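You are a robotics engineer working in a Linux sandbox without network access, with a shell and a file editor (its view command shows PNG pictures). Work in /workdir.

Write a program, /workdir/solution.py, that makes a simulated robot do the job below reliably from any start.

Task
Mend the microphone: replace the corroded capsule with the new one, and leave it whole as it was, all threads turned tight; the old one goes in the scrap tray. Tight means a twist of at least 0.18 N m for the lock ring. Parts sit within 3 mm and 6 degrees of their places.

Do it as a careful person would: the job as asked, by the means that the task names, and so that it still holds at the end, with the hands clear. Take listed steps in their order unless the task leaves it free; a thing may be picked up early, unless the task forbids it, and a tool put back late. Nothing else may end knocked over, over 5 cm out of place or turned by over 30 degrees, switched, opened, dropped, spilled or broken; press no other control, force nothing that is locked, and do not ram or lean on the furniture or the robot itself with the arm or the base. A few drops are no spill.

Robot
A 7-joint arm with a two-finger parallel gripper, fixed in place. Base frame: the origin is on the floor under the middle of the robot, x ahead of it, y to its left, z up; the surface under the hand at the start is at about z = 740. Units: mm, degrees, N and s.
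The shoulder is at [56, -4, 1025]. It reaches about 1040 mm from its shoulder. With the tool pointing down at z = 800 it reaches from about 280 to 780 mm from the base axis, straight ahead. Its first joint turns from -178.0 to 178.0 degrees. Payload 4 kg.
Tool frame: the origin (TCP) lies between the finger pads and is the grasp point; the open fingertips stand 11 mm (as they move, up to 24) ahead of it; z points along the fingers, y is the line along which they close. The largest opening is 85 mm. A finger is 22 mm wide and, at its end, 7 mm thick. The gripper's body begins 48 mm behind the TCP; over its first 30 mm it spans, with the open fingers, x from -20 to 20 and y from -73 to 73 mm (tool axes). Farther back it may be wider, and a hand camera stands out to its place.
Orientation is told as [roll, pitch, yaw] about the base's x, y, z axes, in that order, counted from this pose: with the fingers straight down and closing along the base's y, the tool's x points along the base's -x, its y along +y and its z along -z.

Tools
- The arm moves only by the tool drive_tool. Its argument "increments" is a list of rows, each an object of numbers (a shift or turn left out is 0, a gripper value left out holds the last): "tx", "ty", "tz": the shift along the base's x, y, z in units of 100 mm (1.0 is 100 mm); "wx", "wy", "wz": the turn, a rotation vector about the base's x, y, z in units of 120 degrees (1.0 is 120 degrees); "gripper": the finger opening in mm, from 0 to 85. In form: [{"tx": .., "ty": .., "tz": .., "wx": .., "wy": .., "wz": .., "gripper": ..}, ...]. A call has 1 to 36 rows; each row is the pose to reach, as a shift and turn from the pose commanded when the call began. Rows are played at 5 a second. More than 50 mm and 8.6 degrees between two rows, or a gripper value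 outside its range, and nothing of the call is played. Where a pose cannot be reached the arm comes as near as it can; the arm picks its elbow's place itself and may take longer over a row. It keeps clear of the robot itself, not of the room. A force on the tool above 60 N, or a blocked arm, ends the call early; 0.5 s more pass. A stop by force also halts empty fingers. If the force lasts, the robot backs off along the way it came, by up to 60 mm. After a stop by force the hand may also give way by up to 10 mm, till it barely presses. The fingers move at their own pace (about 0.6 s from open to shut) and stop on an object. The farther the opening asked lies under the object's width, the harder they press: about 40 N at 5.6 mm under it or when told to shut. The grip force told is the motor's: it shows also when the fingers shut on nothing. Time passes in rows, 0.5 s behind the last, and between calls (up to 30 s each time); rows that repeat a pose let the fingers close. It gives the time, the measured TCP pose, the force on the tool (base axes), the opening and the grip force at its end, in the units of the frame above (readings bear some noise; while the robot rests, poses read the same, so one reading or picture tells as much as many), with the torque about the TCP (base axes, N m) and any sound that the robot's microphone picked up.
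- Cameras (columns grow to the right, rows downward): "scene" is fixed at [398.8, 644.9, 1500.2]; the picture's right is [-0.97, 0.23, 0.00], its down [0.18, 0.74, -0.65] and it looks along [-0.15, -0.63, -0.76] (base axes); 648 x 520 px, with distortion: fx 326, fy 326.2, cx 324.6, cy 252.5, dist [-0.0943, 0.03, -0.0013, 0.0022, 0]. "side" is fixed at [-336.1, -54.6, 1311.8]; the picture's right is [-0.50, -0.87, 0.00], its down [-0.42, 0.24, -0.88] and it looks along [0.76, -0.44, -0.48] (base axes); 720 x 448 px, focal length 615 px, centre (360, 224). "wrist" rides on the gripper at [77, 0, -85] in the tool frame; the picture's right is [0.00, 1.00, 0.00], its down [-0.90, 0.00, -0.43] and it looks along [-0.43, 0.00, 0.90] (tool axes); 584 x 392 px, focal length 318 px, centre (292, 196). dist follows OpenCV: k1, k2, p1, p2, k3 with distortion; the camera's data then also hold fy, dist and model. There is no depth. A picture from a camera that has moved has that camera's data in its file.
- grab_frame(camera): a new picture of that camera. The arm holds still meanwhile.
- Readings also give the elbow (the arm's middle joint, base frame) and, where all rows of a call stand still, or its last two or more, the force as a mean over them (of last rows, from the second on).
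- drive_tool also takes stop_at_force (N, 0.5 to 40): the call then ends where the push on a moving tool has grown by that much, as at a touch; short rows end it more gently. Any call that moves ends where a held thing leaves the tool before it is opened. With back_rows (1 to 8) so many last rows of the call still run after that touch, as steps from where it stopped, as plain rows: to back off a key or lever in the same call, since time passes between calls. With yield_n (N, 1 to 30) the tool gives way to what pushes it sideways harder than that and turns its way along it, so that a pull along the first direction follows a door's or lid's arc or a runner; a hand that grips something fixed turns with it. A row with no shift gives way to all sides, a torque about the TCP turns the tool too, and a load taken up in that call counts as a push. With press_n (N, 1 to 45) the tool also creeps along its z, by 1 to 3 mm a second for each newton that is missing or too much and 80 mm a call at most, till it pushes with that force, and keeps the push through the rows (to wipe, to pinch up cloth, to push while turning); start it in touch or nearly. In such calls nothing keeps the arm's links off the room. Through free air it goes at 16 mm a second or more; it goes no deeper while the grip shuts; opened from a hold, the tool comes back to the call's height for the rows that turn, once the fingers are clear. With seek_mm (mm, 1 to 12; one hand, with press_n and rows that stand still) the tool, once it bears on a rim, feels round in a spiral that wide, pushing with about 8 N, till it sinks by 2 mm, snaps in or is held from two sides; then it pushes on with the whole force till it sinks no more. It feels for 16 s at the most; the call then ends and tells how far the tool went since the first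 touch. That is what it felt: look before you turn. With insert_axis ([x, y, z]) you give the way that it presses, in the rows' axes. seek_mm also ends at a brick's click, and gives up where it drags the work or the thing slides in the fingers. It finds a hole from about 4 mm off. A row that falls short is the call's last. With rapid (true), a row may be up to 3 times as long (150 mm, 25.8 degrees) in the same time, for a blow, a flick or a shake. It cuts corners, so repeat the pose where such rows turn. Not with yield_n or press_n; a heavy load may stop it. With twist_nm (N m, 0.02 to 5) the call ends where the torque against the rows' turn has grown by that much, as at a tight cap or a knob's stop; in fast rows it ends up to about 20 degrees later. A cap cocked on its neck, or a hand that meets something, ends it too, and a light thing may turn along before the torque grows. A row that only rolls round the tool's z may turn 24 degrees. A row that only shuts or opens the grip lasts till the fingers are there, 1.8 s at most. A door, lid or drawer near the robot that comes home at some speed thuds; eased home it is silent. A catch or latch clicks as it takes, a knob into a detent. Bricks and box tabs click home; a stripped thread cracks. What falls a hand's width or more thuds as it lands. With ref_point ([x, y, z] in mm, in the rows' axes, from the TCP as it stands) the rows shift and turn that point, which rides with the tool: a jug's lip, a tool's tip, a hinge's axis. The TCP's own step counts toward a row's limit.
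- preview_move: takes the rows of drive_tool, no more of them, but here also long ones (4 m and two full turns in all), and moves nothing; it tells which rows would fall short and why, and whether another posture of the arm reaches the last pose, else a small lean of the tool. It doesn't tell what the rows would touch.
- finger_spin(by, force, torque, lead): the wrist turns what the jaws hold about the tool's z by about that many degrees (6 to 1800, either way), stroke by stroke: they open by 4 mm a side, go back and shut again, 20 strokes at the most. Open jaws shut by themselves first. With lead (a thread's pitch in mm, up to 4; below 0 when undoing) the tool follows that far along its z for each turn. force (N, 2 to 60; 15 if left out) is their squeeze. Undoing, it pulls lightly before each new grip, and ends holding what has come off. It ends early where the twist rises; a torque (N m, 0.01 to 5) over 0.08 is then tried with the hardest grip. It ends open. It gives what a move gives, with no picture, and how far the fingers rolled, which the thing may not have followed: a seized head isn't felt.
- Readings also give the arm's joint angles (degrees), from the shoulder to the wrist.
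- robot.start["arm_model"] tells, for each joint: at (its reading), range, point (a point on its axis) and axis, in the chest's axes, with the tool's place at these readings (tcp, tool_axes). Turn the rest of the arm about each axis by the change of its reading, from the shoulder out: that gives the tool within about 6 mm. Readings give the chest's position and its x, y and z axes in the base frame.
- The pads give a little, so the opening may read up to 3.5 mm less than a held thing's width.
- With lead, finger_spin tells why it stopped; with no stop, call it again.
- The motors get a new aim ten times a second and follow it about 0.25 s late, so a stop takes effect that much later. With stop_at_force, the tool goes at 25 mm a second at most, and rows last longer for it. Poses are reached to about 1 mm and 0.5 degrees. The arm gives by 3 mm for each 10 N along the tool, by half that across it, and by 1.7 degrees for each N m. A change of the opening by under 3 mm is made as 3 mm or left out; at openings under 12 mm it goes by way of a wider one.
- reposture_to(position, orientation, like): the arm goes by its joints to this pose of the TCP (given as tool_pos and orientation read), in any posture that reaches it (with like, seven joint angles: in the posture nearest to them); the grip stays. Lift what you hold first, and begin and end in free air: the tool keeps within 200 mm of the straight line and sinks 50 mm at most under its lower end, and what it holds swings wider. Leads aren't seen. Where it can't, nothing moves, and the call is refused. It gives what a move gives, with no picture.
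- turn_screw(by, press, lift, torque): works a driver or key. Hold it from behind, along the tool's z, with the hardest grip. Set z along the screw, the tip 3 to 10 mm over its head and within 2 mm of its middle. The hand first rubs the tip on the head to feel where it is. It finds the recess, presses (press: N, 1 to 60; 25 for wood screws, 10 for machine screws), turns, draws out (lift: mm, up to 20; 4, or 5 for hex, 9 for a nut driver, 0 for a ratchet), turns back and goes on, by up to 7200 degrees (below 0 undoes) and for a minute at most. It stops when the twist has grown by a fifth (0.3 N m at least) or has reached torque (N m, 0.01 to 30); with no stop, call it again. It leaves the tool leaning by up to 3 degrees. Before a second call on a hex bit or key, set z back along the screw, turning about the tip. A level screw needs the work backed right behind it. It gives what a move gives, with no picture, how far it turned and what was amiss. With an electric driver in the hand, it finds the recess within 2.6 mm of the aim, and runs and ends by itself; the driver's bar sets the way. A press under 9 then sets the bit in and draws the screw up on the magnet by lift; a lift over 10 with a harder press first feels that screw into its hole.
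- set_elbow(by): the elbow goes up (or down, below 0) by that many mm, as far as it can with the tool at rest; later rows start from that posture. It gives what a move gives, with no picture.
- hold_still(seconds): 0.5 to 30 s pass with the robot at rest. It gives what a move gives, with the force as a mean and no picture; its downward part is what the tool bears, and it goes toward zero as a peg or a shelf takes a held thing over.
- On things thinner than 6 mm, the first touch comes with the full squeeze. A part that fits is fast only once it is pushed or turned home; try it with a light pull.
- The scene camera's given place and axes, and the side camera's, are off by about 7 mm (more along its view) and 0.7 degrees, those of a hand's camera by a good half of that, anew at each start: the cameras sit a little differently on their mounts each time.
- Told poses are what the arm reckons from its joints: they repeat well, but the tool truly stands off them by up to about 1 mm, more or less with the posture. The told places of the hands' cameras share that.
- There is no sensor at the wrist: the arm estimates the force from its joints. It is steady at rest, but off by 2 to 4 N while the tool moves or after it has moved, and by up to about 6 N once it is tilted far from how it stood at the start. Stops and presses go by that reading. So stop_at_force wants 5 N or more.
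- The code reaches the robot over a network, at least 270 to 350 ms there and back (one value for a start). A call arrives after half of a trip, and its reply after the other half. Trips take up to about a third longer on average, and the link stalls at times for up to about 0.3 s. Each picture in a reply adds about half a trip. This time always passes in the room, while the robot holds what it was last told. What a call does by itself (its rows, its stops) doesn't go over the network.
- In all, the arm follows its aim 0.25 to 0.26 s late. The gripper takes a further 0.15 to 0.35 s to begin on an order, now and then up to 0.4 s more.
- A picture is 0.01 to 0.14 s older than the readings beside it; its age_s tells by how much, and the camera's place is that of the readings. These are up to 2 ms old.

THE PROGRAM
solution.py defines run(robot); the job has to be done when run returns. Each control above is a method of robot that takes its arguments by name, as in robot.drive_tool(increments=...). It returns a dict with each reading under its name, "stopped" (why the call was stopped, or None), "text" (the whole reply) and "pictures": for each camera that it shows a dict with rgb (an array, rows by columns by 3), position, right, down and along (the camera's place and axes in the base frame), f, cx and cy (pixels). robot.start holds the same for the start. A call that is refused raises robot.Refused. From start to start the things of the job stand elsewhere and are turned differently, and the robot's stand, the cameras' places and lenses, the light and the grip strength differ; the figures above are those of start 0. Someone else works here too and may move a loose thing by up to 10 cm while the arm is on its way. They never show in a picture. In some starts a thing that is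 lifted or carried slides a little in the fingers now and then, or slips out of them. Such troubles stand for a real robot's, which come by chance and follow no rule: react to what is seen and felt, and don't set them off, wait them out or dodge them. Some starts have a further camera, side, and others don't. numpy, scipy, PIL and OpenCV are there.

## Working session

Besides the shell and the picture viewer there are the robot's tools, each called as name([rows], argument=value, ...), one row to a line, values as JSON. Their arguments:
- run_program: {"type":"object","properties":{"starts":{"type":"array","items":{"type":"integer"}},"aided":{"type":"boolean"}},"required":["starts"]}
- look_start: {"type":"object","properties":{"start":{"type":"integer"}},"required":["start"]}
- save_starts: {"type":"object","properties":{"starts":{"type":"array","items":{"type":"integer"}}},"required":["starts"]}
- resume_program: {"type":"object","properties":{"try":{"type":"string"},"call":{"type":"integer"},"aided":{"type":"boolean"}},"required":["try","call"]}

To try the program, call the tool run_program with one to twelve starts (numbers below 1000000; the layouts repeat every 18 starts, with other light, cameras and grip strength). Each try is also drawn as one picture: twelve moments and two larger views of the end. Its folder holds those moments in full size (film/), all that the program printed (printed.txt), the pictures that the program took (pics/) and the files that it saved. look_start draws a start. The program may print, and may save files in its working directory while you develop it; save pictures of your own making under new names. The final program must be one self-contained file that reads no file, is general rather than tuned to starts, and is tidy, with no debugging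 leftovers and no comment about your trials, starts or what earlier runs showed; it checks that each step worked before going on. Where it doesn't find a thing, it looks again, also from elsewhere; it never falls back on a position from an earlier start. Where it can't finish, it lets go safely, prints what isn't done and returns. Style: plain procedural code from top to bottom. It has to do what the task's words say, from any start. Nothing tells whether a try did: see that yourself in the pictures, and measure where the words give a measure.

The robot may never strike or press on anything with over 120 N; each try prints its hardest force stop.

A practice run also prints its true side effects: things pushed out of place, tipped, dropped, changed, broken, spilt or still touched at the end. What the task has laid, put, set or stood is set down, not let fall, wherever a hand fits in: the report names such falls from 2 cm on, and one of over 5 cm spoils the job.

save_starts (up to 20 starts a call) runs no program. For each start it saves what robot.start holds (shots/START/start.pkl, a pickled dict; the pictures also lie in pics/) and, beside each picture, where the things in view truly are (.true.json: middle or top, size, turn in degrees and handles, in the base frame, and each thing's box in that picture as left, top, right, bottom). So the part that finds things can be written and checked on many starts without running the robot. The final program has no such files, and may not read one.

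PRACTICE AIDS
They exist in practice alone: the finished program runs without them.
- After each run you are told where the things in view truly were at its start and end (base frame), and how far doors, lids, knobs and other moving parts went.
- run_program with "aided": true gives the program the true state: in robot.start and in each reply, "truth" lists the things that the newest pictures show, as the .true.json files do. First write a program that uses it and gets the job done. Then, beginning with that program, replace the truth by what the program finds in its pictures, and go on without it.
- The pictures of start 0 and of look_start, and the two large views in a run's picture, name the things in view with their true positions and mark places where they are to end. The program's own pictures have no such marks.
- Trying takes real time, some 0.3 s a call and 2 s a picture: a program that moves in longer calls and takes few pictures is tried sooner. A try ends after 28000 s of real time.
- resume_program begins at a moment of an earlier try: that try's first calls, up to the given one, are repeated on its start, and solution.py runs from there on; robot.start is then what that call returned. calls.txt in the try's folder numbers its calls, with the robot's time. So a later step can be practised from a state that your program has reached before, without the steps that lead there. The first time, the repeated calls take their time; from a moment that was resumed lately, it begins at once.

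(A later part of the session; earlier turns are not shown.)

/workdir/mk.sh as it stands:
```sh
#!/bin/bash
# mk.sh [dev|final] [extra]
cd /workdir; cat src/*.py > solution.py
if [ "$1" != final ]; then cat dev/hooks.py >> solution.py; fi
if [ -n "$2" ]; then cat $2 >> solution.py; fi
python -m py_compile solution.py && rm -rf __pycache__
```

run_program(starts=[70,71,72,73,74,75,76,77,78,79,80,81], aided=false)

```text
start 70: the program ran to its end; ended at 756 s after 251 calls; force stops 0; side effects: none; picture: runs/040_start70/film.png
truly, at the start (base frame, mm): studio microphone middle [144.0, -447.0, 783.0], turned 177.0 degrees; foam windshield middle [144.0, -447.0, 862.0], turned 177.0 degrees; capsule middle [174.0, -595.0, 750.0], turned 129.0 degrees; lock ring middle [144.0, -447.0, 820.0], turned 177.0 degrees; scrap tray top [275.0, -585.0, 744.0], turned 0.0 degrees; terminal nut middle [360.0, -350.0, 748.0], turned -180.0 degrees; lamp lens middle [430.0, -410.0, 749.0], turned -180.0 degrees; terminal nut middle [360.0, -410.0, 748.0], turned -180.0 degrees; fuse cap middle [360.0, -475.0, 753.0], turned -180.0 degrees; pointer knob middle [430.0, -475.0, 748.0], turned -180.0 degrees; pointer knob middle [430.0, -540.0, 748.0], turned -180.0 degrees; pointer knob middle [360.0, -540.0, 748.0], turned -180.0 degrees; screening can middle [430.0, -610.0, 769.0], turned -180.0 degrees; screening can middle [360.0, -610.0, 769.0], turned -180.0 degrees; scrap tray middle [275.0, -585.0, 751.0], turned -180.0 degrees; amplifier chassis middle [645.0, -540.0, 793.0], turned -180.0 degrees
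truly, at the end (base frame, mm): studio microphone middle [143.0, -445.0, 783.0], turned 176.0 degrees; foam windshield middle [144.0, -444.0, 862.0], turned -177.0 degrees; capsule middle [144.0, -445.0, 841.0], turned -4.0 degrees; lock ring middle [143.0, -445.0, 820.0], turned -22.0 degrees; corroded capsule middle [297.0, -583.0, 754.0], turned -89.0 degrees; scrap tray top [275.0, -585.0, 744.0], turned 0.0 degrees; scrap tray middle [275.0, -585.0, 751.0], turned -180.0 degrees; fuse cap middle [360.0, -475.0, 753.0], turned -180.0 degrees; capsule holder middle [-30.0, -575.0, 749.0], turned 180.0 degrees; terminal nut middle [360.0, -410.0, 748.0], turned -180.0 degrees; pointer knob middle [360.0, -540.0, 748.0], turned -180.0 degrees; terminal nut middle [360.0, -350.0, 748.0], turned -180.0 degrees; screening can middle [360.0, -610.0, 769.0], turned -180.0 degrees; leaflet middle [157.0, -779.0, 873.0], turned 175.0 degrees; pointer knob middle [430.0, -475.0, 748.0], turned -180.0 degrees; lamp lens middle [430.0, -410.0, 749.0], turned -180.0 degrees
truly, parts that move: mailer left inner wall turns from 90 (shut) to 0 (open) degrees: 0 at the start, 0 to 0 on the way, 0 at the end; mailer left wall top turns from 90 (shut) to 0 (open) degrees: 0 at the start, 0 to 0 on the way, 0 at the end; mailer left outer wall turns from 90 (shut) to 0 (open) degrees: -0 at the start, -0 to -0 on the way, -0 at the end; mailer left back ear turns from 90 (shut) to 0 (open) degrees: 0 at the start, 0 to 0 on the way, 0 at the end; mailer left front ear turns from 90 (shut) to 0 (open) degrees: -0 at the start, -0 to -0 on the way, -0 at the end
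the microphone is mended

start 71: the program ran to its end; ended at 724 s after 235 calls; force stops 0; side effects: none; picture: runs/040_start71/film.png
truly, at the start (base frame, mm): studio microphone middle [216.0, -597.0, 783.0], turned -168.0 degrees; foam windshield middle [216.0, -597.0, 862.0], turned -168.0 degrees; capsule middle [101.0, -626.0, 750.0], turned 8.0 degrees; lock ring middle [216.0, -597.0, 820.0], turned -168.0 degrees; scrap tray top [325.0, -735.0, 744.0], turned 0.0 degrees
truly, at the end (base frame, mm): studio microphone middle [215.0, -596.0, 783.0], turned -169.0 degrees; foam windshield middle [216.0, -597.0, 862.0], turned -171.0 degrees; capsule middle [216.0, -596.0, 841.0], turned 11.0 degrees; lock ring middle [215.0, -596.0, 820.0], turned 171.0 degrees; corroded capsule middle [316.0, -720.0, 759.0], turned -125.0 degrees; scrap tray top [325.0, -734.0, 744.0], turned 0.0 degrees; scrap tray middle [325.0, -734.0, 751.0], turned 180.0 degrees; fuse cap middle [410.0, -625.0, 753.0], turned 180.0 degrees; terminal nut middle [410.0, -560.0, 748.0], turned 180.0 degrees; pointer knob middle [410.0, -690.0, 748.0], turned -180.0 degrees; terminal nut middle [410.0, -500.0, 748.0], turned 180.0 degrees; screening can middle [410.0, -760.0, 769.0], turned -180.0 degrees; capsule holder middle [20.0, -726.0, 749.0], turned 180.0 degrees; leaflet middle [221.0, -911.0, 873.0], turned 180.0 degrees; pointer knob middle [480.0, -625.0, 748.0], turned -180.0 degrees; lamp lens middle [480.0, -560.0, 749.0], turned 180.0 degrees
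truly, parts that move: mailer left inner wall turns from 90 (shut) to 0 (open) degrees: 0 at the start, 0 to 0 on the way, 0 at the end; mailer left wall top turns from 90 (shut) to 0 (open) degrees: 0 at the start, 0 to 0 on the way, 0 at the end; mailer left back ear turns from 90 (shut) to 0 (open) degrees: 0 at the start, 0 to 0 on the way, 0 at the end
the microphone is mended

start 72: the program ran to its end; ended at 793 s after 276 calls; force stops 0; side effects: none; picture: runs/040_start72/film.png
truly, at the start (base frame, mm): studio microphone middle [226.0, -388.0, 783.0], turned -167.0 degrees; foam windshield middle [226.0, -388.0, 862.0], turned -167.0 degrees; capsule middle [103.0, -546.0, 750.0], turned -20.0 degrees; lock ring middle [226.0, -388.0, 820.0], turned -167.0 degrees; scrap tray top [375.0, -535.0, 744.0], turned 0.0 degrees; capsule holder middle [48.0, -558.0, 749.0], turned -174.0 degrees; scrap tray middle [375.0, -535.0, 751.0], turned 180.0 degrees; leaflet middle [238.0, -730.0, 873.0], turned 176.0 degrees; fuse cap middle [460.0, -425.0, 753.0], turned 180.0 degrees; terminal nut middle [460.0, -360.0, 748.0], turned 180.0 degrees; pointer knob middle [460.0, -490.0, 748.0], turned -180.0 degrees; screening can middle [460.0, -560.0, 769.0], turned -180.0 degrees; label middle [-75.0, -586.0, 815.0], turned 180.0 degrees; terminal nut middle [460.0, -300.0, 748.0], turned 180.0 degrees; safety tape middle [-90.0, -407.0, 748.0], turned 176.0 degrees; drive middle [-90.0, -497.0, 748.0], turned -178.0 degrees
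truly, at the end (base frame, mm): studio microphone middle [226.0, -387.0, 783.0], turned -168.0 degrees; foam windshield middle [226.0, -388.0, 862.0], turned -172.0 degrees; capsule middle [225.0, -387.0, 841.0], turned 12.0 degrees; lock ring middle [226.0, -387.0, 820.0], turned 2.0 degrees; corroded capsule middle [394.0, -537.0, 754.0], turned -90.0 degrees; scrap tray top [375.0, -535.0, 744.0], turned 0.0 degrees; scrap tray middle [375.0, -535.0, 751.0], turned -180.0 degrees; fuse cap middle [460.0, -425.0, 753.0], turned 180.0 degrees; terminal nut middle [460.0, -360.0, 748.0], turned 180.0 degrees; capsule holder middle [48.0, -558.0, 749.0], turned -174.0 degrees; terminal nut middle [460.0, -300.0, 748.0], turned 180.0 degrees; pointer knob middle [460.0, -490.0, 748.0], turned -180.0 degrees; screening can middle [460.0, -560.0, 769.0], turned -180.0 degrees; leaflet middle [238.0, -730.0, 873.0], turned 176.0 degrees; lamp lens middle [530.0, -360.0, 749.0], turned 180.0 degrees; pointer knob middle [530.0, -425.0, 748.0], turned -180.0 degrees
truly, parts that move: mailer left inner wall turns from 90 (shut) to 0 (open) degrees: 0 at the start, 0 to 0 on the way, 0 at the end; mailer left wall top turns from 90 (shut) to 0 (open) degrees: 0 at the start, 0 to 0 on the way, 0 at the end; mailer left lid wing turns from 90 (shut) to 0 (open) degrees: 0 at the start, 0 to 0 on the way, 0 at the end
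the microphone is mended

start 73: the program ran to its end; ended at 137 s after 61 calls; force stops 0; side effects: none; picture: runs/040_start73/film.png
truly, at the start (base frame, mm): studio microphone middle [385.0, -309.0, 783.0], turned -139.0 degrees; foam windshield middle [385.0, -309.0, 862.0], turned -139.0 degrees; capsule middle [275.0, -491.0, 750.0], turned -58.0 degrees; lock ring middle [385.0, -309.0, 820.0], turned -139.0 degrees; scrap tray top [573.0, -255.0, 744.0], turned 45.0 degrees; safety tape middle [153.0, -493.0, 748.0], turned -139.0 degrees; master tape middle [88.0, -428.0, 748.0], turned -132.0 degrees; label middle [290.0, -609.0, 815.0], turned -135.0 degrees; drive middle [217.0, -557.0, 748.0], turned -133.0 degrees; mailer left inner wall middle [43.0, -555.0, 741.0], turned to 0.0 degrees (shut 90.0, open 0.0); capsule holder middle [350.0, -463.0, 749.0], turned -135.0 degrees; mailer left wall top middle [17.0, -582.0, 741.0], turned to 0.0 degrees (shut 90.0, open 0.0); label feeder middle [319.0, -637.0, 777.0], turned -135.0 degrees; mailer left outer wall middle [-10.0, -608.0, 741.0], turned to -0.0 degrees (shut 90.0, open 0.0); mailer left front ear middle [-81.0, -557.0, 741.0], turned to -0.0 degrees (shut 90.0, open 0.0); mailer left back ear middle [42.0, -680.0, 741.0], turned to 0.0 degrees (shut 90.0, open 0.0)
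truly, at the end (base frame, mm): studio microphone middle [385.0, -309.0, 783.0], turned -139.0 degrees; foam windshield middle [385.0, -309.0, 862.0], turned -139.0 degrees; capsule middle [275.0, -491.0, 750.0], turned -58.0 degrees; lock ring middle [385.0, -309.0, 820.0], turned -139.0 degrees; scrap tray top [573.0, -255.0, 744.0], turned 45.0 degrees; master tape middle [88.0, -428.0, 748.0], turned -132.0 degrees; safety tape middle [153.0, -493.0, 748.0], turned -139.0 degrees; label middle [290.0, -609.0, 815.0], turned -135.0 degrees; drive middle [217.0, -557.0, 748.0], turned -133.0 degrees; capsule holder middle [350.0, -463.0, 749.0], turned -135.0 degrees
truly, parts that move: mailer left inner wall turns from 90 (shut) to 0 (open) degrees: 0 at the start, 0 to 0 on the way, 0 at the end; mailer left wall top turns from 90 (shut) to 0 (open) degrees: 0 at the start, 0 to 0 on the way, 0 at the end; mailer left outer wall turns from 90 (shut) to 0 (open) degrees: -0 at the start, -0 to -0 on the way, -0 at the end; mailer left front ear turns from 90 (shut) to 0 (open) degrees: -0 at the start, -0 to -0 on the way, -0 at the end; mailer left back ear turns from 90 (shut) to 0 (open) degrees: 0 at the start, 0 to 0 on the way, 0 at the end
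stopping: the new capsule was not found
not done: scrapping the old capsule, seating the new capsule, seating the basket, seating the ring, seating the foam

start 74: the program ran to its end; ended at 792 s after 256 calls; force stops 0; side effects: none; picture: runs/040_start74/film.png
truly, at the start (base frame, mm): studio microphone middle [107.0, -651.0, 783.0], turned 163.0 degrees; foam windshield middle [107.0, -651.0, 862.0], turned 163.0 degrees; capsule middle [164.0, -522.0, 750.0], turned -143.0 degrees; lock ring middle [107.0, -651.0, 820.0], turned 163.0 degrees; scrap tray top [275.0, -635.0, 744.0], turned 0.0 degrees; master tape middle [-190.0, -415.0, 748.0], turned -177.0 degrees; safety tape middle [-190.0, -507.0, 748.0], turned 176.0 degrees; mailer left inner wall middle [-312.0, -474.0, 741.0], turned to 0.0 degrees (shut 90.0, open 0.0); mailer left wall top middle [-349.0, -474.0, 741.0], turned to 0.0 degrees (shut 90.0, open 0.0); mailer left front ear middle [-401.0, -386.0, 741.0], turned to -0.0 degrees (shut 90.0, open 0.0)
truly, at the end (base frame, mm): studio microphone middle [106.0, -635.0, 783.0], turned 156.0 degrees; foam windshield middle [107.0, -635.0, 862.0], turned 163.0 degrees; capsule middle [106.0, -635.0, 841.0], turned -24.0 degrees; lock ring middle [106.0, -635.0, 820.0], turned 153.0 degrees; corroded capsule middle [250.0, -634.0, 754.0], turned -91.0 degrees; scrap tray top [275.0, -636.0, 744.0], turned 0.0 degrees; leaflet middle [120.0, -841.0, 873.0], turned 180.0 degrees; capsule holder middle [-30.0, -625.0, 749.0], turned 180.0 degrees; scrap tray middle [275.0, -636.0, 751.0], turned 180.0 degrees; screening can middle [360.0, -660.0, 769.0], turned -180.0 degrees; label middle [-175.0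, -686.0, 815.0], turned 180.0 degrees; pointer knob middle [360.0, -590.0, 748.0], turned -180.0 degrees; fuse cap middle [360.0, -525.0, 753.0], turned 180.0 degrees; label feeder middle [-175.0, -726.0, 777.0], turned 180.0 degrees; drive middle [-190.0, -597.0, 748.0], turned -178.0 degrees; screening can middle [430.0, -660.0, 769.0], turned -180.0 degrees
truly, parts that move: mailer left inner wall turns from 90 (shut) to 0 (open) degrees: 0 at the start, 0 to 0 on the way, 0 at the end; mailer left wall top turns from 90 (shut) to 0 (open) degrees: 0 at the start, 0 to 0 on the way, 0 at the end; mailer left front ear turns from 90 (shut) to 0 (open) degrees: -0 at the start, -0 to -0 on the way, -0 at the end; mailer left outer wall turns from 90 (shut) to 0 (open) degrees: -0 at the start, -0 to -0 on the way, -0 at the end; mailer left back ear turns from 90 (shut) to 0 (open) degrees: 0 at the start, 0 to 0 on the way, 0 at the end
the microphone is mended

start 75: the program ran to its end; ended at 855 s after 285 calls; force stops 0; side effects: none; picture: runs/040_start75/film.png
truly, at the start (base frame, mm): studio microphone middle [193.0, -520.0, 783.0], turned -178.0 degrees; foam windshield middle [193.0, -520.0, 862.0], turned -178.0 degrees; capsule middle [48.0, -685.0, 753.0], turned 13.0 degrees; lock ring middle [193.0, -520.0, 820.0], turned -178.0 degrees; scrap tray top [375.0, -635.0, 744.0], turned 0.0 degrees; master tape middle [-90.0, -415.0, 748.0], turned -177.0 degrees; safety tape middle [-90.0, -507.0, 748.0], turned 176.0 degrees; mailer left inner wall middle [-212.0, -474.0, 741.0], turned to 0.0 degrees (shut 90.0, open 0.0); mailer left wall top middle [-249.0, -474.0, 741.0], turned to 0.0 degrees (shut 90.0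, open 0.0); mailer left front ear middle [-301.0, -386.0, 741.0], turned to -0.0 degrees (shut 90.0, open 0.0); mailer left outer wall middle [-287.0, -474.0, 741.0], turned to -0.0 degrees (shut 90.0, open 0.0); drive middle [-90.0, -597.0, 748.0], turned -178.0 degrees; label middle [-75.0, -686.0, 815.0], turned -180.0 degrees; mailer left back ear middle [-301.0, -561.0, 741.0], turned to 0.0 degrees (shut 90.0, open 0.0); mailer front wall middle [-410.0, -385.0, 741.0], turned to 0.0 degrees (shut 90.0, open 0.0); mailer middle [-410.0, -474.0, 741.0], turned 180.0 degrees
truly, at the end (base frame, mm): studio microphone middle [192.0, -520.0, 783.0], turned -179.0 degrees; foam windshield middle [193.0, -521.0, 862.0], turned -178.0 degrees; capsule middle [192.0, -520.0, 841.0], turned 1.0 degrees; lock ring middle [192.0, -520.0, 820.0], turned 33.0 degrees; corroded capsule middle [397.0, -638.0, 754.0], turned -90.0 degrees; scrap tray top [375.0, -635.0, 744.0], turned 0.0 degrees; capsule holder middle [56.0, -627.0, 749.0], turned -155.0 degrees; scrap tray middle [375.0, -635.0, 751.0], turned -180.0 degrees; fuse cap middle [460.0, -525.0, 753.0], turned -180.0 degrees; label middle [-75.0, -686.0, 815.0], turned -180.0 degrees; terminal nut middle [460.0, -460.0, 748.0], turned -180.0 degrees; pointer knob middle [460.0, -590.0, 748.0], turned -180.0 degrees; leaflet middle [260.0, -851.0, 873.0], turned -180.0 degrees; screening can middle [460.0, -660.0, 769.0], turned -180.0 degrees; safety tape middle [-90.0, -507.0, 748.0], turned 176.0 degrees; drive middle [-90.0, -597.0, 748.0], turned -178.0 degrees
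truly, parts that move: mailer left inner wall turns from 90 (shut) to 0 (open) degrees: 0 at the start, 0 to 0 on the way, 0 at the end; mailer left wall top turns from 90 (shut) to 0 (open) degrees: 0 at the start, 0 to 0 on the way, 0 at the end; mailer left front ear turns from 90 (shut) to 0 (open) degrees: -0 at the start, -0 to -0 on the way, -0 at the end; mailer left outer wall turns from 90 (shut) to 0 (open) degrees: -0 at the start, -0 to -0 on the way, -0 at the end; mailer left back ear turns from 90 (shut) to 0 (open) degrees: 0 at the start, 0 to 0 on the way, 0 at the end; mailer front wall turns from 90 (shut) to 0 (open) degrees: 0 at the start, 0 to 0 on the way, 0 at the end; mailer left lid wing turns from 90 (shut) to 0 (open) degrees: 0 at the start, 0 to 0 on the way, 0 at the end
the ring slipped out of the fingers
the ring slipped out of the fingers
the microphone is mended

start 76: the program ran to its end; ended at 769 s after 265 calls; force stops 0; side effects: none; picture: runs/040_start76/film.png
truly, at the start (base frame, mm): studio microphone middle [439.0, -397.0, 783.0], turned -134.0 degrees; foam windshield middle [439.0, -397.0, 862.0], turned -134.0 degrees; capsule middle [352.0, -570.0, 750.0], turned -105.0 degrees; lock ring middle [439.0, -397.0, 820.0], turned -134.0 degrees; scrap tray top [643.0, -325.0, 744.0], turned 45.0 degrees
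truly, at the end (base frame, mm): studio microphone middle [438.0, -395.0, 783.0], turned -132.0 degrees; foam windshield middle [437.0, -395.0, 862.0], turned -133.0 degrees; capsule middle [438.0, -395.0, 841.0], turned -132.0 degrees; lock ring middle [438.0, -395.0, 820.0], turned 30.0 degrees; corroded capsule middle [658.0, -311.0, 754.0], turned 136.0 degrees; scrap tray top [644.0, -325.0, 744.0], turned 45.0 degrees; capsule holder middle [421.0, -534.0, 749.0], turned -135.0 degrees; scrap tray middle [644.0, -325.0, 751.0], turned -135.0 degrees; leaflet middle [695.0, -542.0, 873.0], turned -137.0 degrees; label middle [361.0, -679.0, 815.0], turned -135.0 degrees; safety tape middle [224.0, -564.0, 748.0], turned -139.0 degrees; fuse cap middle [626.0, -188.0, 753.0], turned -135.0 degrees; drive middle [288.0, -627.0, 748.0], turned -133.0 degrees; pointer knob middle [672.0, -233.0, 748.0], turned -135.0 degrees; screening can middle [721.0, -283.0, 769.0], turned -135.0 degrees; terminal nut middle [580.0, -142.0, 748.0], turned -135.0 degrees
truly, parts that move: mailer left inner wall turns from 90 (shut) to 0 (open) degrees: 0 at the start, 0 to 0 on the way, 0 at the end; mailer left wall top turns from 90 (shut) to 0 (open) degrees: 0 at the start, 0 to 0 on the way, 0 at the end; mailer left outer wall turns from 90 (shut) to 0 (open) degrees: -0 at the start, -0 to -0 on the way, -0 at the end; mailer left front ear turns from 90 (shut) to 0 (open) degrees: -0 at the start, -0 to -0 on the way, -0 at the end; mailer left back ear turns from 90 (shut) to 0 (open) degrees: 0 at the start, 0 to 0 on the way, 0 at the end; mailer left lid wing turns from 90 (shut) to 0 (open) degrees: 0 at the start, 0 to 0 on the way, 0 at the end
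the microphone is mended

start 77: the program ran to its end; ended at 738 s after 252 calls; force stops 0; side effects: none; picture: runs/040_start77/film.png
truly, at the start (base frame, mm): studio microphone middle [417.0, -305.0, 783.0], turned -132.0 degrees; foam windshield middle [417.0, -305.0, 862.0], turned -132.0 degrees; capsule middle [305.0, -494.0, 750.0], turned 41.0 degrees; lock ring middle [417.0, -305.0, 820.0], turned -132.0 degrees; scrap tray top [537.0, -219.0, 744.0], turned 45.0 degrees; fuse cap middle [520.0, -81.0, 753.0], turned -135.0 degrees; terminal nut middle [474.0, -35.0, 748.0], turned -135.0 degrees; pointer knob middle [566.0, -127.0, 748.0], turned -135.0 degrees; screening can middle [615.0, -177.0, 769.0], turned -135.0 degrees; pointer knob middle [569.0, -32.0, 748.0], turned -135.0 degrees; lamp lens middle [523.0, 14.0, 749.0], turned -135.0 degrees; terminal nut middle [431.0, 7.0, 748.0], turned -135.0 degrees; scrap tray middle [537.0, -219.0, 751.0], turned -135.0 degrees; pointer knob middle [615.0, -78.0, 748.0], turned -135.0 degrees; screening can middle [665.0, -127.0, 769.0], turned -135.0 degrees; leaflet middle [557.0, -443.0, 873.0], turned -136.0 degrees
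truly, at the end (base frame, mm): studio microphone middle [417.0, -305.0, 783.0], turned -132.0 degrees; foam windshield middle [416.0, -305.0, 862.0], turned -132.0 degrees; capsule middle [417.0, -305.0, 841.0], turned 48.0 degrees; lock ring middle [417.0, -305.0, 820.0], turned 32.0 degrees; corroded capsule middle [553.0, -206.0, 754.0], turned -44.0 degrees; scrap tray top [538.0, -219.0, 744.0], turned 45.0 degrees; leaflet middle [557.0, -443.0, 873.0], turned -136.0 degrees; scrap tray middle [538.0, -219.0, 751.0], turned -135.0 degrees; capsule holder middle [315.0, -428.0, 749.0], turned -135.0 degrees; screening can middle [615.0, -177.0, 769.0], turned -135.0 degrees; pointer knob middle [566.0, -127.0, 748.0], turned -135.0 degrees; fuse cap middle [520.0, -81.0, 753.0], turned -135.0 degrees; label middle [255.0, -573.0, 815.0], turned -135.0 degrees; terminal nut middle [474.0, -35.0, 748.0], turned -135.0 degrees; screening can middle [665.0, -127.0, 769.0], turned -135.0 degrees; pointer knob middle [615.0, -78.0, 748.0], turned -135.0 degrees
truly, parts that move: mailer left inner wall turns from 90 (shut) to 0 (open) degrees: 0 at the start, 0 to 0 on the way, 0 at the end; mailer left wall top turns from 90 (shut) to 0 (open) degrees: 0 at the start, 0 to 0 on the way, 0 at the end; mailer left lid wing turns from 90 (shut) to 0 (open) degrees: 0 at the start, 0 to 0 on the way, 0 at the end; mailer left back ear turns from 90 (shut) to 0 (open) degrees: 0 at the start, 0 to 0 on the way, 0 at the end
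the microphone is mended

start 78: the program ran to its end; ended at 734 s after 235 calls; force stops 0; side effects: none; picture: runs/040_start78/film.png
truly, at the start (base frame, mm): studio microphone middle [530.0, -377.0, 783.0], turned -159.0 degrees; foam windshield middle [530.0, -377.0, 862.0], turned -159.0 degrees; capsule middle [407.0, -566.0, 750.0], turned -132.0 degrees; lock ring middle [530.0, -377.0, 820.0], turned -159.0 degrees; scrap tray top [714.0, -325.0, 744.0], turned 45.0 degrees; master tape middle [230.0, -499.0, 748.0], turned -132.0 degrees; mailer left front ear middle [60.0, -628.0, 741.0], turned to -0.0 degrees (shut 90.0, open 0.0); mailer left inner wall middle [185.0, -626.0, 741.0], turned to 0.0 degrees (shut 90.0, open 0.0); safety tape middle [295.0, -564.0, 748.0], turned -139.0 degrees; mailer left wall top middle [159.0, -652.0, 741.0], turned to 0.0 degrees (shut 90.0, open 0.0); mailer left outer wall middle [132.0, -679.0, 741.0], turned to -0.0 degrees (shut 90.0, open 0.0); mailer front wall middle [-17.0, -704.0, 741.0], turned to 0.0 degrees (shut 90.0, open 0.0)
truly, at the end (base frame, mm): studio microphone middle [530.0, -377.0, 783.0], turned -160.0 degrees; foam windshield middle [531.0, -377.0, 862.0], turned -161.0 degrees; capsule middle [530.0, -377.0, 841.0], turned -160.0 degrees; lock ring middle [530.0, -377.0, 820.0], turned -178.0 degrees; corroded capsule middle [734.0, -312.0, 754.0], turned -45.0 degrees; scrap tray top [715.0, -325.0, 744.0], turned 45.0 degrees; capsule holder middle [492.0, -534.0, 749.0], turned -135.0 degrees; leaflet middle [735.0, -543.0, 873.0], turned -132.0 degrees; scrap tray middle [715.0, -325.0, 751.0], turned -135.0 degrees; fuse cap middle [697.0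, -187.0, 753.0], turned -135.0 degrees; screening can middle [792.0, -283.0, 769.0], turned -135.0 degrees; pointer knob middle [742.0, -233.0, 748.0], turned -135.0 degrees; terminal nut middle [651.0, -141.0, 748.0], turned -135.0 degrees; label middle [432.0, -679.0, 815.0], turned -135.0 degrees; terminal nut middle [608.0, -99.0, 748.0], turned -135.0 degrees; safety tape middle [295.0, -564.0, 748.0], turned -139.0 degrees
truly, parts that move: mailer left front ear turns from 90 (shut) to 0 (open) degrees: -0 at the start, -0 to -0 on the way, -0 at the end; mailer left inner wall turns from 90 (shut) to 0 (open) degrees: 0 at the start, 0 to 0 on the way, 0 at the end; mailer left wall top turns from 90 (shut) to 0 (open) degrees: 0 at the start, 0 to 0 on the way, 0 at the end; mailer left outer wall turns from 90 (shut) to 0 (open) degrees: -0 at the start, -0 to -0 on the way, -0 at the end; mailer front wall turns from 90 (shut) to 0 (open) degrees: 0 at the start, 0 to 0 on the way, 0 at the end; mailer left back ear turns from 90 (shut) to 0 (open) degrees: 0 at the start, 0 to 0 on the way, 0 at the end; mailer left lid wing turns from 90 (shut) to 0 (open) degrees: 0 at the start, 0 to 0 on the way, 0 at the end
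the microphone is mended

start 79: the program ran to its end; ended at 764 s after 256 calls; force stops 0; side effects: none; picture: runs/040_start79/film.png
truly, at the start (base frame, mm): studio microphone middle [517.0, -248.0, 783.0], turned -145.0 degrees; foam windshield middle [517.0, -248.0, 862.0], turned -145.0 degrees; capsule middle [361.0, -395.0, 750.0], turned -48.0 degrees; lock ring middle [517.0, -248.0, 820.0], turned -145.0 degrees; scrap tray top [679.0, -149.0, 744.0], turned 45.0 degrees; label middle [396.0, -502.0, 815.0], turned -135.0 degrees; safety tape middle [259.0, -387.0, 748.0], turned -139.0 degrees; drive middle [323.0, -450.0, 748.0], turned -133.0 degrees; master tape middle [194.0, -322.0, 748.0], turned -132.0 degrees; label feeder middle [425.0, -531.0, 777.0], turned -135.0 degrees; capsule holder middle [456.0, -357.0, 749.0], turned -135.0 degrees; mailer left inner wall middle [150.0, -449.0, 741.0], turned to 0.0 degrees (shut 90.0, open 0.0); mailer left wall top middle [123.0, -476.0, 741.0], turned to 0.0 degrees (shut 90.0, open 0.0); mailer left outer wall middle [96.0, -502.0, 741.0], turned to -0.0 degrees (shut 90.0, open 0.0); mailer left back ear middle [148.0, -574.0, 741.0], turned to 0.0 degrees (shut 90.0, open 0.0); mailer left lid wing middle [206.0, -641.0, 741.0], turned to 0.0 degrees (shut 90.0, open 0.0)
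truly, at the end (base frame, mm): studio microphone middle [517.0, -248.0, 783.0], turned -145.0 degrees; foam windshield middle [517.0, -249.0, 862.0], turned -146.0 degrees; capsule middle [517.0, -248.0, 841.0], turned -145.0 degrees; lock ring middle [517.0, -248.0, 820.0], turned 23.0 degrees; corroded capsule middle [698.0, -131.0, 754.0], turned -44.0 degrees; scrap tray top [680.0, -149.0, 744.0], turned 45.0 degrees; capsule holder middle [456.0, -357.0, 749.0], turned -135.0 degrees; leaflet middle [770.0, -338.0, 873.0], turned -133.0 degrees; scrap tray middle [680.0, -149.0, 751.0], turned -135.0 degrees; label middle [396.0, -502.0, 815.0], turned -135.0 degrees; screening can middle [757.0, -106.0, 769.0], turned -135.0 degrees; pointer knob middle [707.0, -57.0, 748.0], turned -135.0 degrees; fuse cap middle [661.0, -11.0, 753.0], turned -135.0 degrees; label feeder middle [425.0, -531.0, 777.0], turned -135.0 degrees; drive middle [323.0, -450.0, 748.0], turned -133.0 degrees; safety tape middle [259.0, -387.0, 748.0], turned -139.0 degrees
truly, parts that move: mailer left inner wall turns from 90 (shut) to 0 (open) degrees: 0 at the start, 0 to 0 on the way, 0 at the end; mailer left wall top turns from 90 (shut) to 0 (open) degrees: 0 at the start, 0 to 0 on the way, 0 at the end; mailer left outer wall turns from 90 (shut) to 0 (open) degrees: -0 at the start, -0 to -0 on the way, -0 at the end; mailer left back ear turns from 90 (shut) to 0 (open) degrees: 0 at the start, 0 to 0 on the way, 0 at the end; mailer left lid wing turns from 90 (shut) to 0 (open) degrees: 0 at the start, 0 to 0 on the way, 0 at the end
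the microphone is mended

start 80: the program ran to its end; ended at 723 s after 236 calls; force stops 0; side effects: none; picture: runs/040_start80/film.png
truly, at the start (base frame, mm): studio microphone middle [159.0, -611.0, 783.0], turned -172.0 degrees; foam windshield middle [159.0, -611.0, 862.0], turned -172.0 degrees; capsule middle [17.0, -761.0, 750.0], turned 24.0 degrees; lock ring middle [159.0, -611.0, 820.0], turned -172.0 degrees; scrap tray top [325.0, -685.0, 744.0], turned 0.0 degrees; master tape middle [-140.0, -465.0, 748.0], turned -177.0 degrees; capsule holder middle [20.0, -675.0, 749.0], turned -180.0 degrees; safety tape middle [-140.0, -557.0, 748.0], turned 176.0 degrees; drive middle [-140.0, -647.0, 748.0], turned -178.0 degrees; label middle [-125.0, -736.0, 815.0], turned 180.0 degrees; terminal nut middle [410.0, -450.0, 748.0], turned 180.0 degrees; terminal nut middle [410.0, -510.0, 748.0], turned 180.0 degrees; scrap tray middle [325.0, -685.0, 751.0], turned 180.0 degrees; fuse cap middle [410.0, -575.0, 753.0], turned 180.0 degrees
truly, at the end (base frame, mm): studio microphone middle [159.0, -610.0, 783.0], turned -172.0 degrees; foam windshield middle [159.0, -611.0, 862.0], turned -171.0 degrees; capsule middle [159.0, -610.0, 841.0], turned -172.0 degrees; lock ring middle [159.0, -610.0, 820.0], turned -4.0 degrees; corroded capsule middle [349.0, -687.0, 754.0], turned -90.0 degrees; scrap tray top [325.0, -685.0, 744.0], turned 0.0 degrees; capsule holder middle [20.0, -676.0, 749.0], turned 180.0 degrees; scrap tray middle [325.0, -685.0, 751.0], turned -180.0 degrees; leaflet middle [160.0, -895.0, 873.0], turned -180.0 degrees; screening can middle [410.0, -710.0, 769.0], turned -180.0 degrees; fuse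 cap middle [410.0, -575.0, 753.0], turned 180.0 degrees; pointer knob middle [410.0, -640.0, 748.0], turned -180.0 degrees; label middle [-125.0, -736.0, 815.0], turned 180.0 degrees; drive middle [-140.0, -647.0, 748.0], turned -178.0 degrees; safety tape middle [-140.0, -557.0, 748.0], turned 176.0 degrees; label feeder middle [-125.0, -776.0, 777.0], turned 180.0 degrees
truly, parts that move: mailer left inner wall turns from 90 (shut) to 0 (open) degrees: 0 at the start, 0 to 0 on the way, 0 at the end; mailer left wall top turns from 90 (shut) to 0 (open) degrees: 0 at the start, 0 to 0 on the way, 0 at the end; mailer left lid wing turns from 90 (shut) to 0 (open) degrees: 0 at the start, 0 to 0 on the way, 0 at the end; mailer left back ear turns from 90 (shut) to 0 (open) degrees: 0 at the start, 0 to 0 on the way, 0 at the end; mailer left outer wall turns from 90 (shut) to 0 (open) degrees: -0 at the start, -0 to -0 on the way, -0 at the end; mailer left front ear turns from 90 (shut) to 0 (open) degrees: -0 at the start, -0 to -0 on the way, -0 at the end
the microphone is mended

start 81: the program ran to its end; ended at 702 s after 235 calls; force stops 0; side effects: none; picture: runs/040_start81/film.png
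truly, at the start (base frame, mm): studio microphone middle [282.0, -474.0, 783.0], turned 177.0 degrees; foam windshield middle [282.0, -474.0, 862.0], turned 177.0 degrees; capsule middle [273.0, -638.0, 750.0], turned -54.0 degrees; lock ring middle [282.0, -474.0, 820.0], turned 177.0 degrees; scrap tray top [425.0, -585.0, 744.0], turned 0.0 degrees; master tape middle [-40.0, -365.0, 748.0], turned -177.0 degrees; safety tape middle [-40.0, -457.0, 748.0], turned 176.0 degrees; label middle [-25.0, -636.0, 815.0], turned 180.0 degrees; drive middle [-40.0, -547.0, 748.0], turned -178.0 degrees; capsule holder middle [120.0, -575.0, 749.0], turned -180.0 degrees; mailer left inner wall middle [-162.0, -424.0, 741.0], turned to 0.0 degrees (shut 90.0, open 0.0); mailer left wall top middle [-199.0, -424.0, 741.0], turned to 0.0 degrees (shut 90.0, open 0.0)
truly, at the end (base frame, mm): studio microphone middle [281.0, -472.0, 783.0], turned 176.0 degrees; foam windshield middle [282.0, -472.0, 862.0], turned 177.0 degrees; capsule middle [281.0, -472.0, 841.0], turned -4.0 degrees; lock ring middle [281.0, -472.0, 820.0], turned -21.0 degrees; corroded capsule middle [445.0, -586.0, 754.0], turned -90.0 degrees; scrap tray top [425.0, -585.0, 744.0], turned 0.0 degrees; scrap tray middle [425.0, -585.0, 751.0], turned -180.0 degrees; capsule holder middle [120.0, -575.0, 749.0], turned -180.0 degrees; fuse cap middle [510.0, -475.0, 753.0], turned 180.0 degrees; terminal nut middle [510.0, -410.0, 748.0], turned 180.0 degrees; pointer knob middle [510.0, -540.0, 748.0], turned -180.0 degrees; screening can middle [510.0, -610.0, 769.0], turned -180.0 degrees; leaflet middle [273.0, -789.0, 873.0], turned 177.0 degrees; terminal nut middle [510.0, -350.0, 748.0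], turned 180.0 degrees; pointer knob middle [580.0, -475.0, 748.0], turned -180.0 degrees; label middle [-25.0, -636.0, 815.0], turned 180.0 degrees
truly, parts that move: mailer left inner wall turns from 90 (shut) to 0 (open) degrees: 0 at the start, 0 to 0 on the way, 0 at the end; mailer left wall top turns from 90 (shut) to 0 (open) degrees: 0 at the start, 0 to 0 on the way, 0 at the end
the microphone is mended
```

```bash
cd /workdir; ls runs/040_start73/pics | grep png | tr '\n' ' '; cat dev/mont.py; cat dev/tools2.py; cat dev/t30.py
```

```text
000_scene.png 000_side.png 000_wrist.png 002_wrist.png 005_wrist.png 008_wrist.png 010_wrist.png 014_wrist.png 017_wrist.png 019_wrist.png 024_wrist.png 027_wrist.png 031_wrist.png 033_wrist.png 038_wrist.png 040_wrist.png 043_wrist.png 045_wrist.png 048_wrist.png 052_wrist.png 056_wrist.png 059_wrist.png 061_wrist.png 064_wrist.png 066_wrist.png 069_wrist.png 072_wrist.png 075_wrist.png 078_wrist.png import sys, cv2, numpy as np
def mont(ims, cols, out, scale=1.0):
    h = max(i.shape[0] for i in ims); w = max(i.shape[1] for i in ims)
    rows = (len(ims)+cols-1)//cols
    W = np.zeros((rows*h, cols*w, 3), np.uint8)
    for k,i in enumerate(ims):
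        W[(k//cols)*h:(k//cols)*h+i.shape[0], (k%cols)*w:(k%cols)*w+i.shape[1]] = i
    if scale != 1: W = cv2.resize(W, None, fx=scale, fy=scale, interpolation=cv2.INTER_AREA if scale<1 else cv2.INTER_CUBIC)
    cv2.imwrite(out, W)
if __name__ == '__main__':
    cols=int(sys.argv[1]); scale=float(sys.argv[2]); ims=[]
    for f in sys.argv[3:]:
        crop=None
        if '@' in f: f,c=f.split('@'); crop=list(map(int,c.split(',')))
        i=cv2.imread(f)
        if crop: i=i[crop[1]:crop[3],crop[0]:crop[2]].copy()
        if scale!=1: i=cv2.resize(i,None,fx=scale,fy=scale,interpolation=cv2.INTER_AREA if scale<1 else cv2.INTER_CUBIC)
        cv2.putText(i,f.split('/')[-1][:-4],(3,12),0,0.45,(0,255,255),1)
        ims.append(i)
    mont(ims, cols, '/workdir/v/m.png')
import pickle, glob, sys, types, numpy as np, cv2
sys.path.insert(0,'/workdir/dev')
from mont import mont
def build(*names):
    M = types.ModuleType('M')
    files = sorted(glob.glob('/workdir/src/*.py'))
    exec(compile(''.join(open(f).read() for f in files), 'main', 'exec'), M.__dict__)
    M.state.update(lens=np.zeros(6), held=None, vacant=True, blocked=0, snapped=False, shoulder=np.array([56., -4, 1025]))
    return M
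def load(M, path):
    p = pickle.load(open(path, 'rb')); v = M.make_view(p, p['tool'], p['gap']); v['truth'] = p.get('truth'); v['rgb'] = p['rgb']; v['gap'] = p['gap']; return v
def truth(v, name):
    for t in v['truth'] or []:
        if t['name'] == name and 'centre' in t: return t
def draw(M, view, items, k=3, half=None, gamma=0.7, label=None):
    im = (np.clip(view['rgb'][:, :, ::-1] / 255., 0, 1) ** gamma * 255).astype(np.uint8)
    im = cv2.resize(im, None, fx=k, fy=k, interpolation=cv2.INTER_CUBIC); c = None
    for model, pose in items:
        if pose is None: continue
        px = M.outline(view, model, pose)[1]
        for u in px: cv2.circle(im, tuple(int(round((x + .5) * k - .5)) for x in u), 1, (0, 255, 0), -1)
        if c is None and len(px): c = ((px.min(0) + px.max(0)) / 2 * k).astype(int)
    if half:
        if c is None: c = np.array(im.shape[1::-1]) // 2
        im = cv2.copyMakeBorder(im, half, half, half, half, cv2.BORDER_CONSTANT); im = im[c[1]:c[1] + 2 * half, c[0]:c[0] + 2 * half].copy()
    if label: cv2.putText(im, label, (3, 14), 0, 0.5, (0, 255, 255), 1)
    return im
def loadv(M, run, n):
    p = pickle.load(open(sorted(glob.glob(f'/workdir/runs/{run}*/v{n:03d}.pkl'), key=len)[0], 'rb'))
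    p['rgb'] = cv2.imdecode(p['rgb'], 1)
    M.state.update(p['state']); M.places.clear(); M.places.update(p['places']); M.fitted[:] = p['fitted']
    if run[:3] <= '021':
        for k, dz in (('foam', 26), ('ring', 8), ('basket', 30)):
            if M.places.get(k): M.places[k] = M.raised(M.places[k], dz)
            if M.state['held'] == k: M.state['hold'] = M.compose(M.state['hold'], M.upright([0, 0, dz]))
    M.fallen.clear(); M.fallen.update(p.get('fallen', []))
    if 'mat' in p['state']:
        if isinstance(M.state['mat'][0], tuple): M.state['mat'] = M.state['mat'][0]
        M.centre_map(M.state['mat'][0])
    v = M.make_view(p, p['tool'], p['gap']); v.update(truth=p['truth'], rgb=p['rgb'], gap=p['gap'], call=p['call'], n=n); return v
def heat(M, h): return cv2.applyColorMap(np.uint8(np.clip(h * 1.6, 0, 255)), cv2.COLORMAP_JET)
from tools2 import *
import time
M=build()
N={'ring':'lock ring','old capsule':'corroded capsule','new capsule':'capsule','foam':'foam windshield','basket':'mesh basket'}
def t(run,ns,name,near=True):
    vs=[loadv(M,run,n) for n in ns]; M.fallen.add(name); T=truth(vs[0],N[name]) or truth(vs[1],N[name])
    t0=time.time()
    spots=M.patches(vs,name,M.around((np.array(T['centre']),),150)); p=M.search(vs,name,spots)
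    print(run,ns,name,T['centre'],T['tilt'],'->',None if not p else (p[0].round(1), round(np.degrees(np.arccos(p[1][2,2]))), round(M.agreement(vs,M.model_of(name),p),2)), 'spots', [round(np.hypot(*(s-T['centre'])[:2])) for s in spots], round(time.time()-t0,1))
    return vs,p
if __name__=='__main__':
  t('027_start12',(38,39),'ring'); t('027_start12',(41,42),'ring'); t('027_start13',(34,35),'ring'); t('027_start13',(36,37),'ring'); t('027_start36',(31,32),'ring'); t('027_start36',(33,34),'ring');t('027_start36',(53,54),'ring')
  t('027_start19',(66,67),'old capsule'); t('027_start25',(39,40),'old capsule'); t('027_start37',(60,61),'old capsule'); t('027_start34',(55,56),'old capsule'); t('027_start34',(51,52,53),'old capsule')
```

View /workdir/runs/040_start73/film.png

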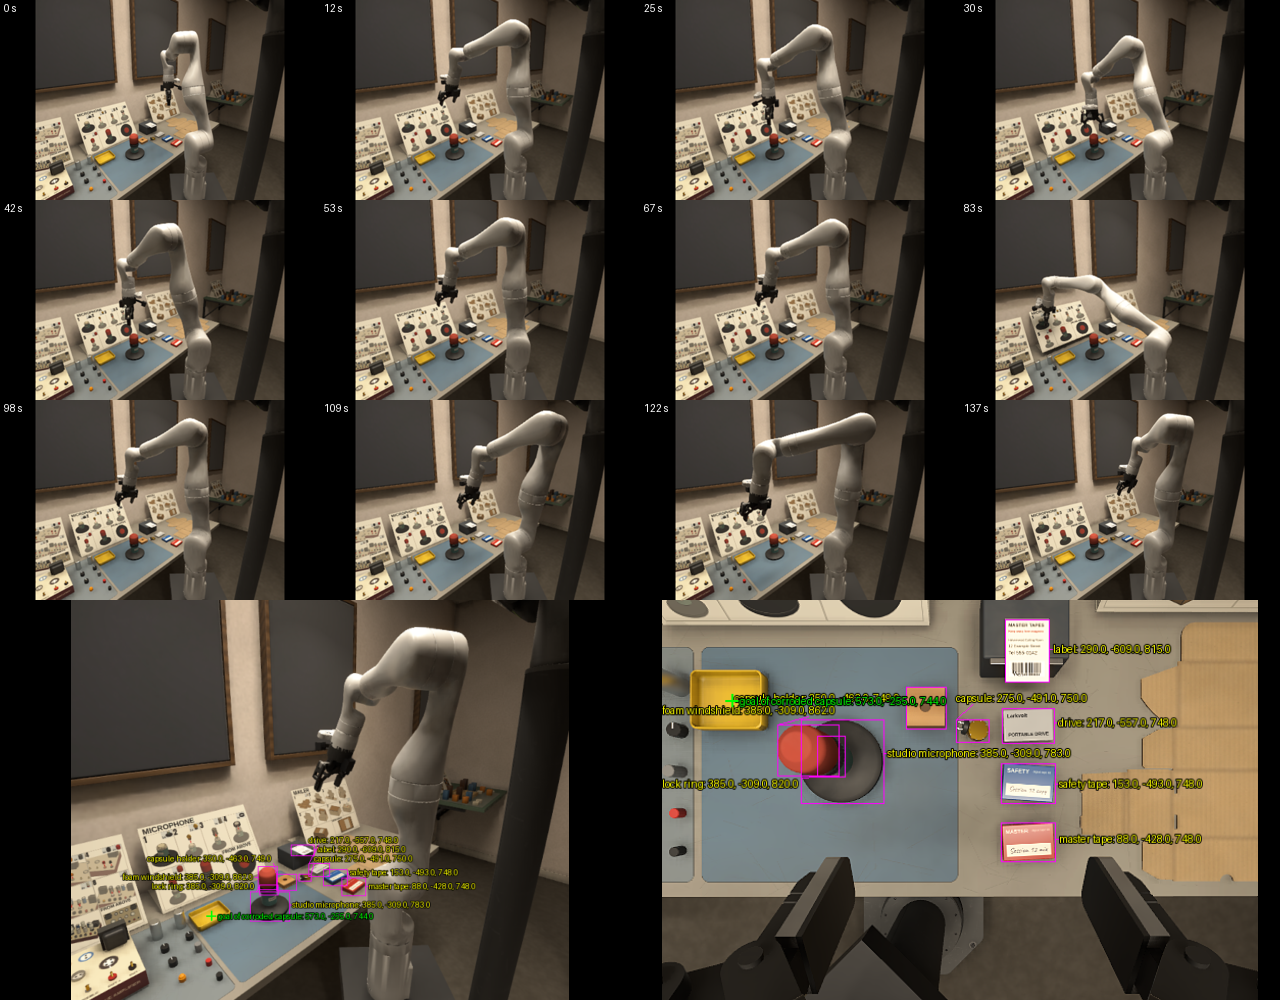

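```bash
cd /workdir && P=runs/040_start73/pics; python dev/mont.py 3 0.8 $P/027_wrist.png $P/031_wrist.png $P/033_wrist.png $P/038_wrist.png $P/040_wrist.png $P/043_wrist.png $P/045_wrist.png $P/048_wrist.png $P/052_wrist.png $P/056_wrist.png $P/059_wrist.png $P/061_wrist.png; cat $P/031_wrist.json
```

```text
{"position": [450.1, -133.0, 1208.6], "right": [-0.7096, -0.7047, -0.0005], "down": [-0.7046, 0.7095, 0.0108], "along": [-0.0072, 0.008, -0.9999], "f": 317.9, "cx": 292.0, "cy": 196.0, "age_s": 0.031}
```

View /workdir/v/m.png

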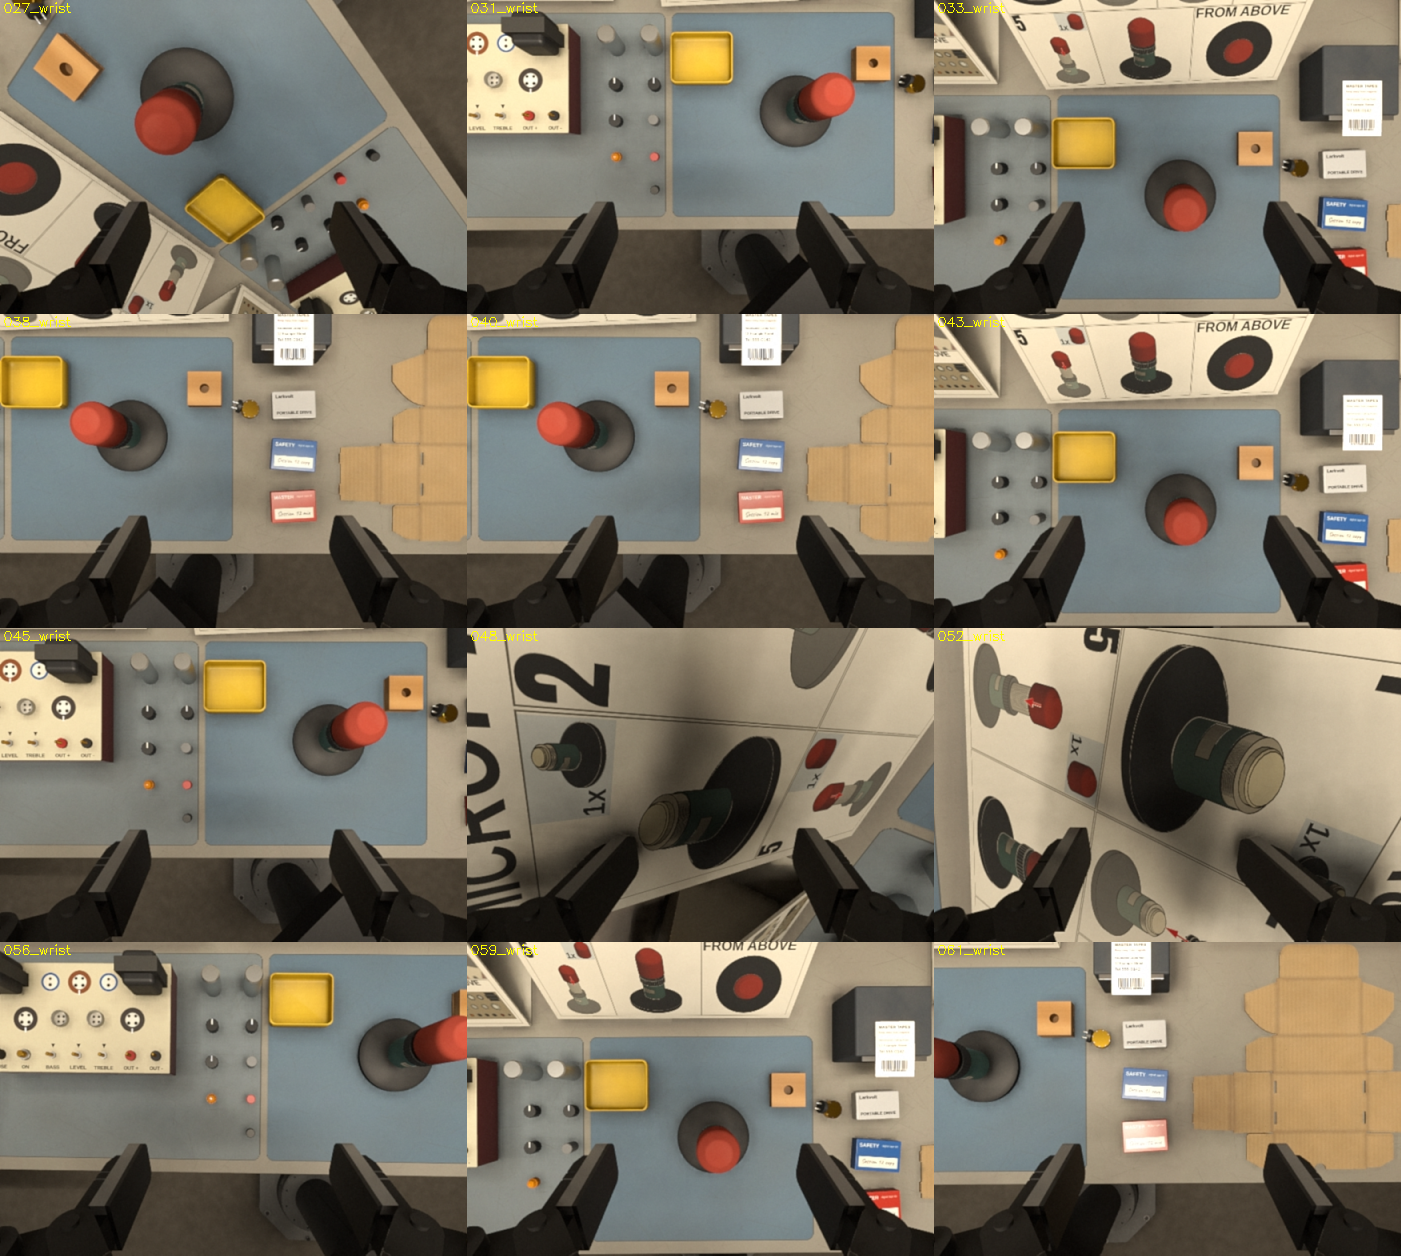

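```bash
cd /workdir && cp solution.py dev/final_040.py && ./mk.sh dev
```

```text
(no output)
```

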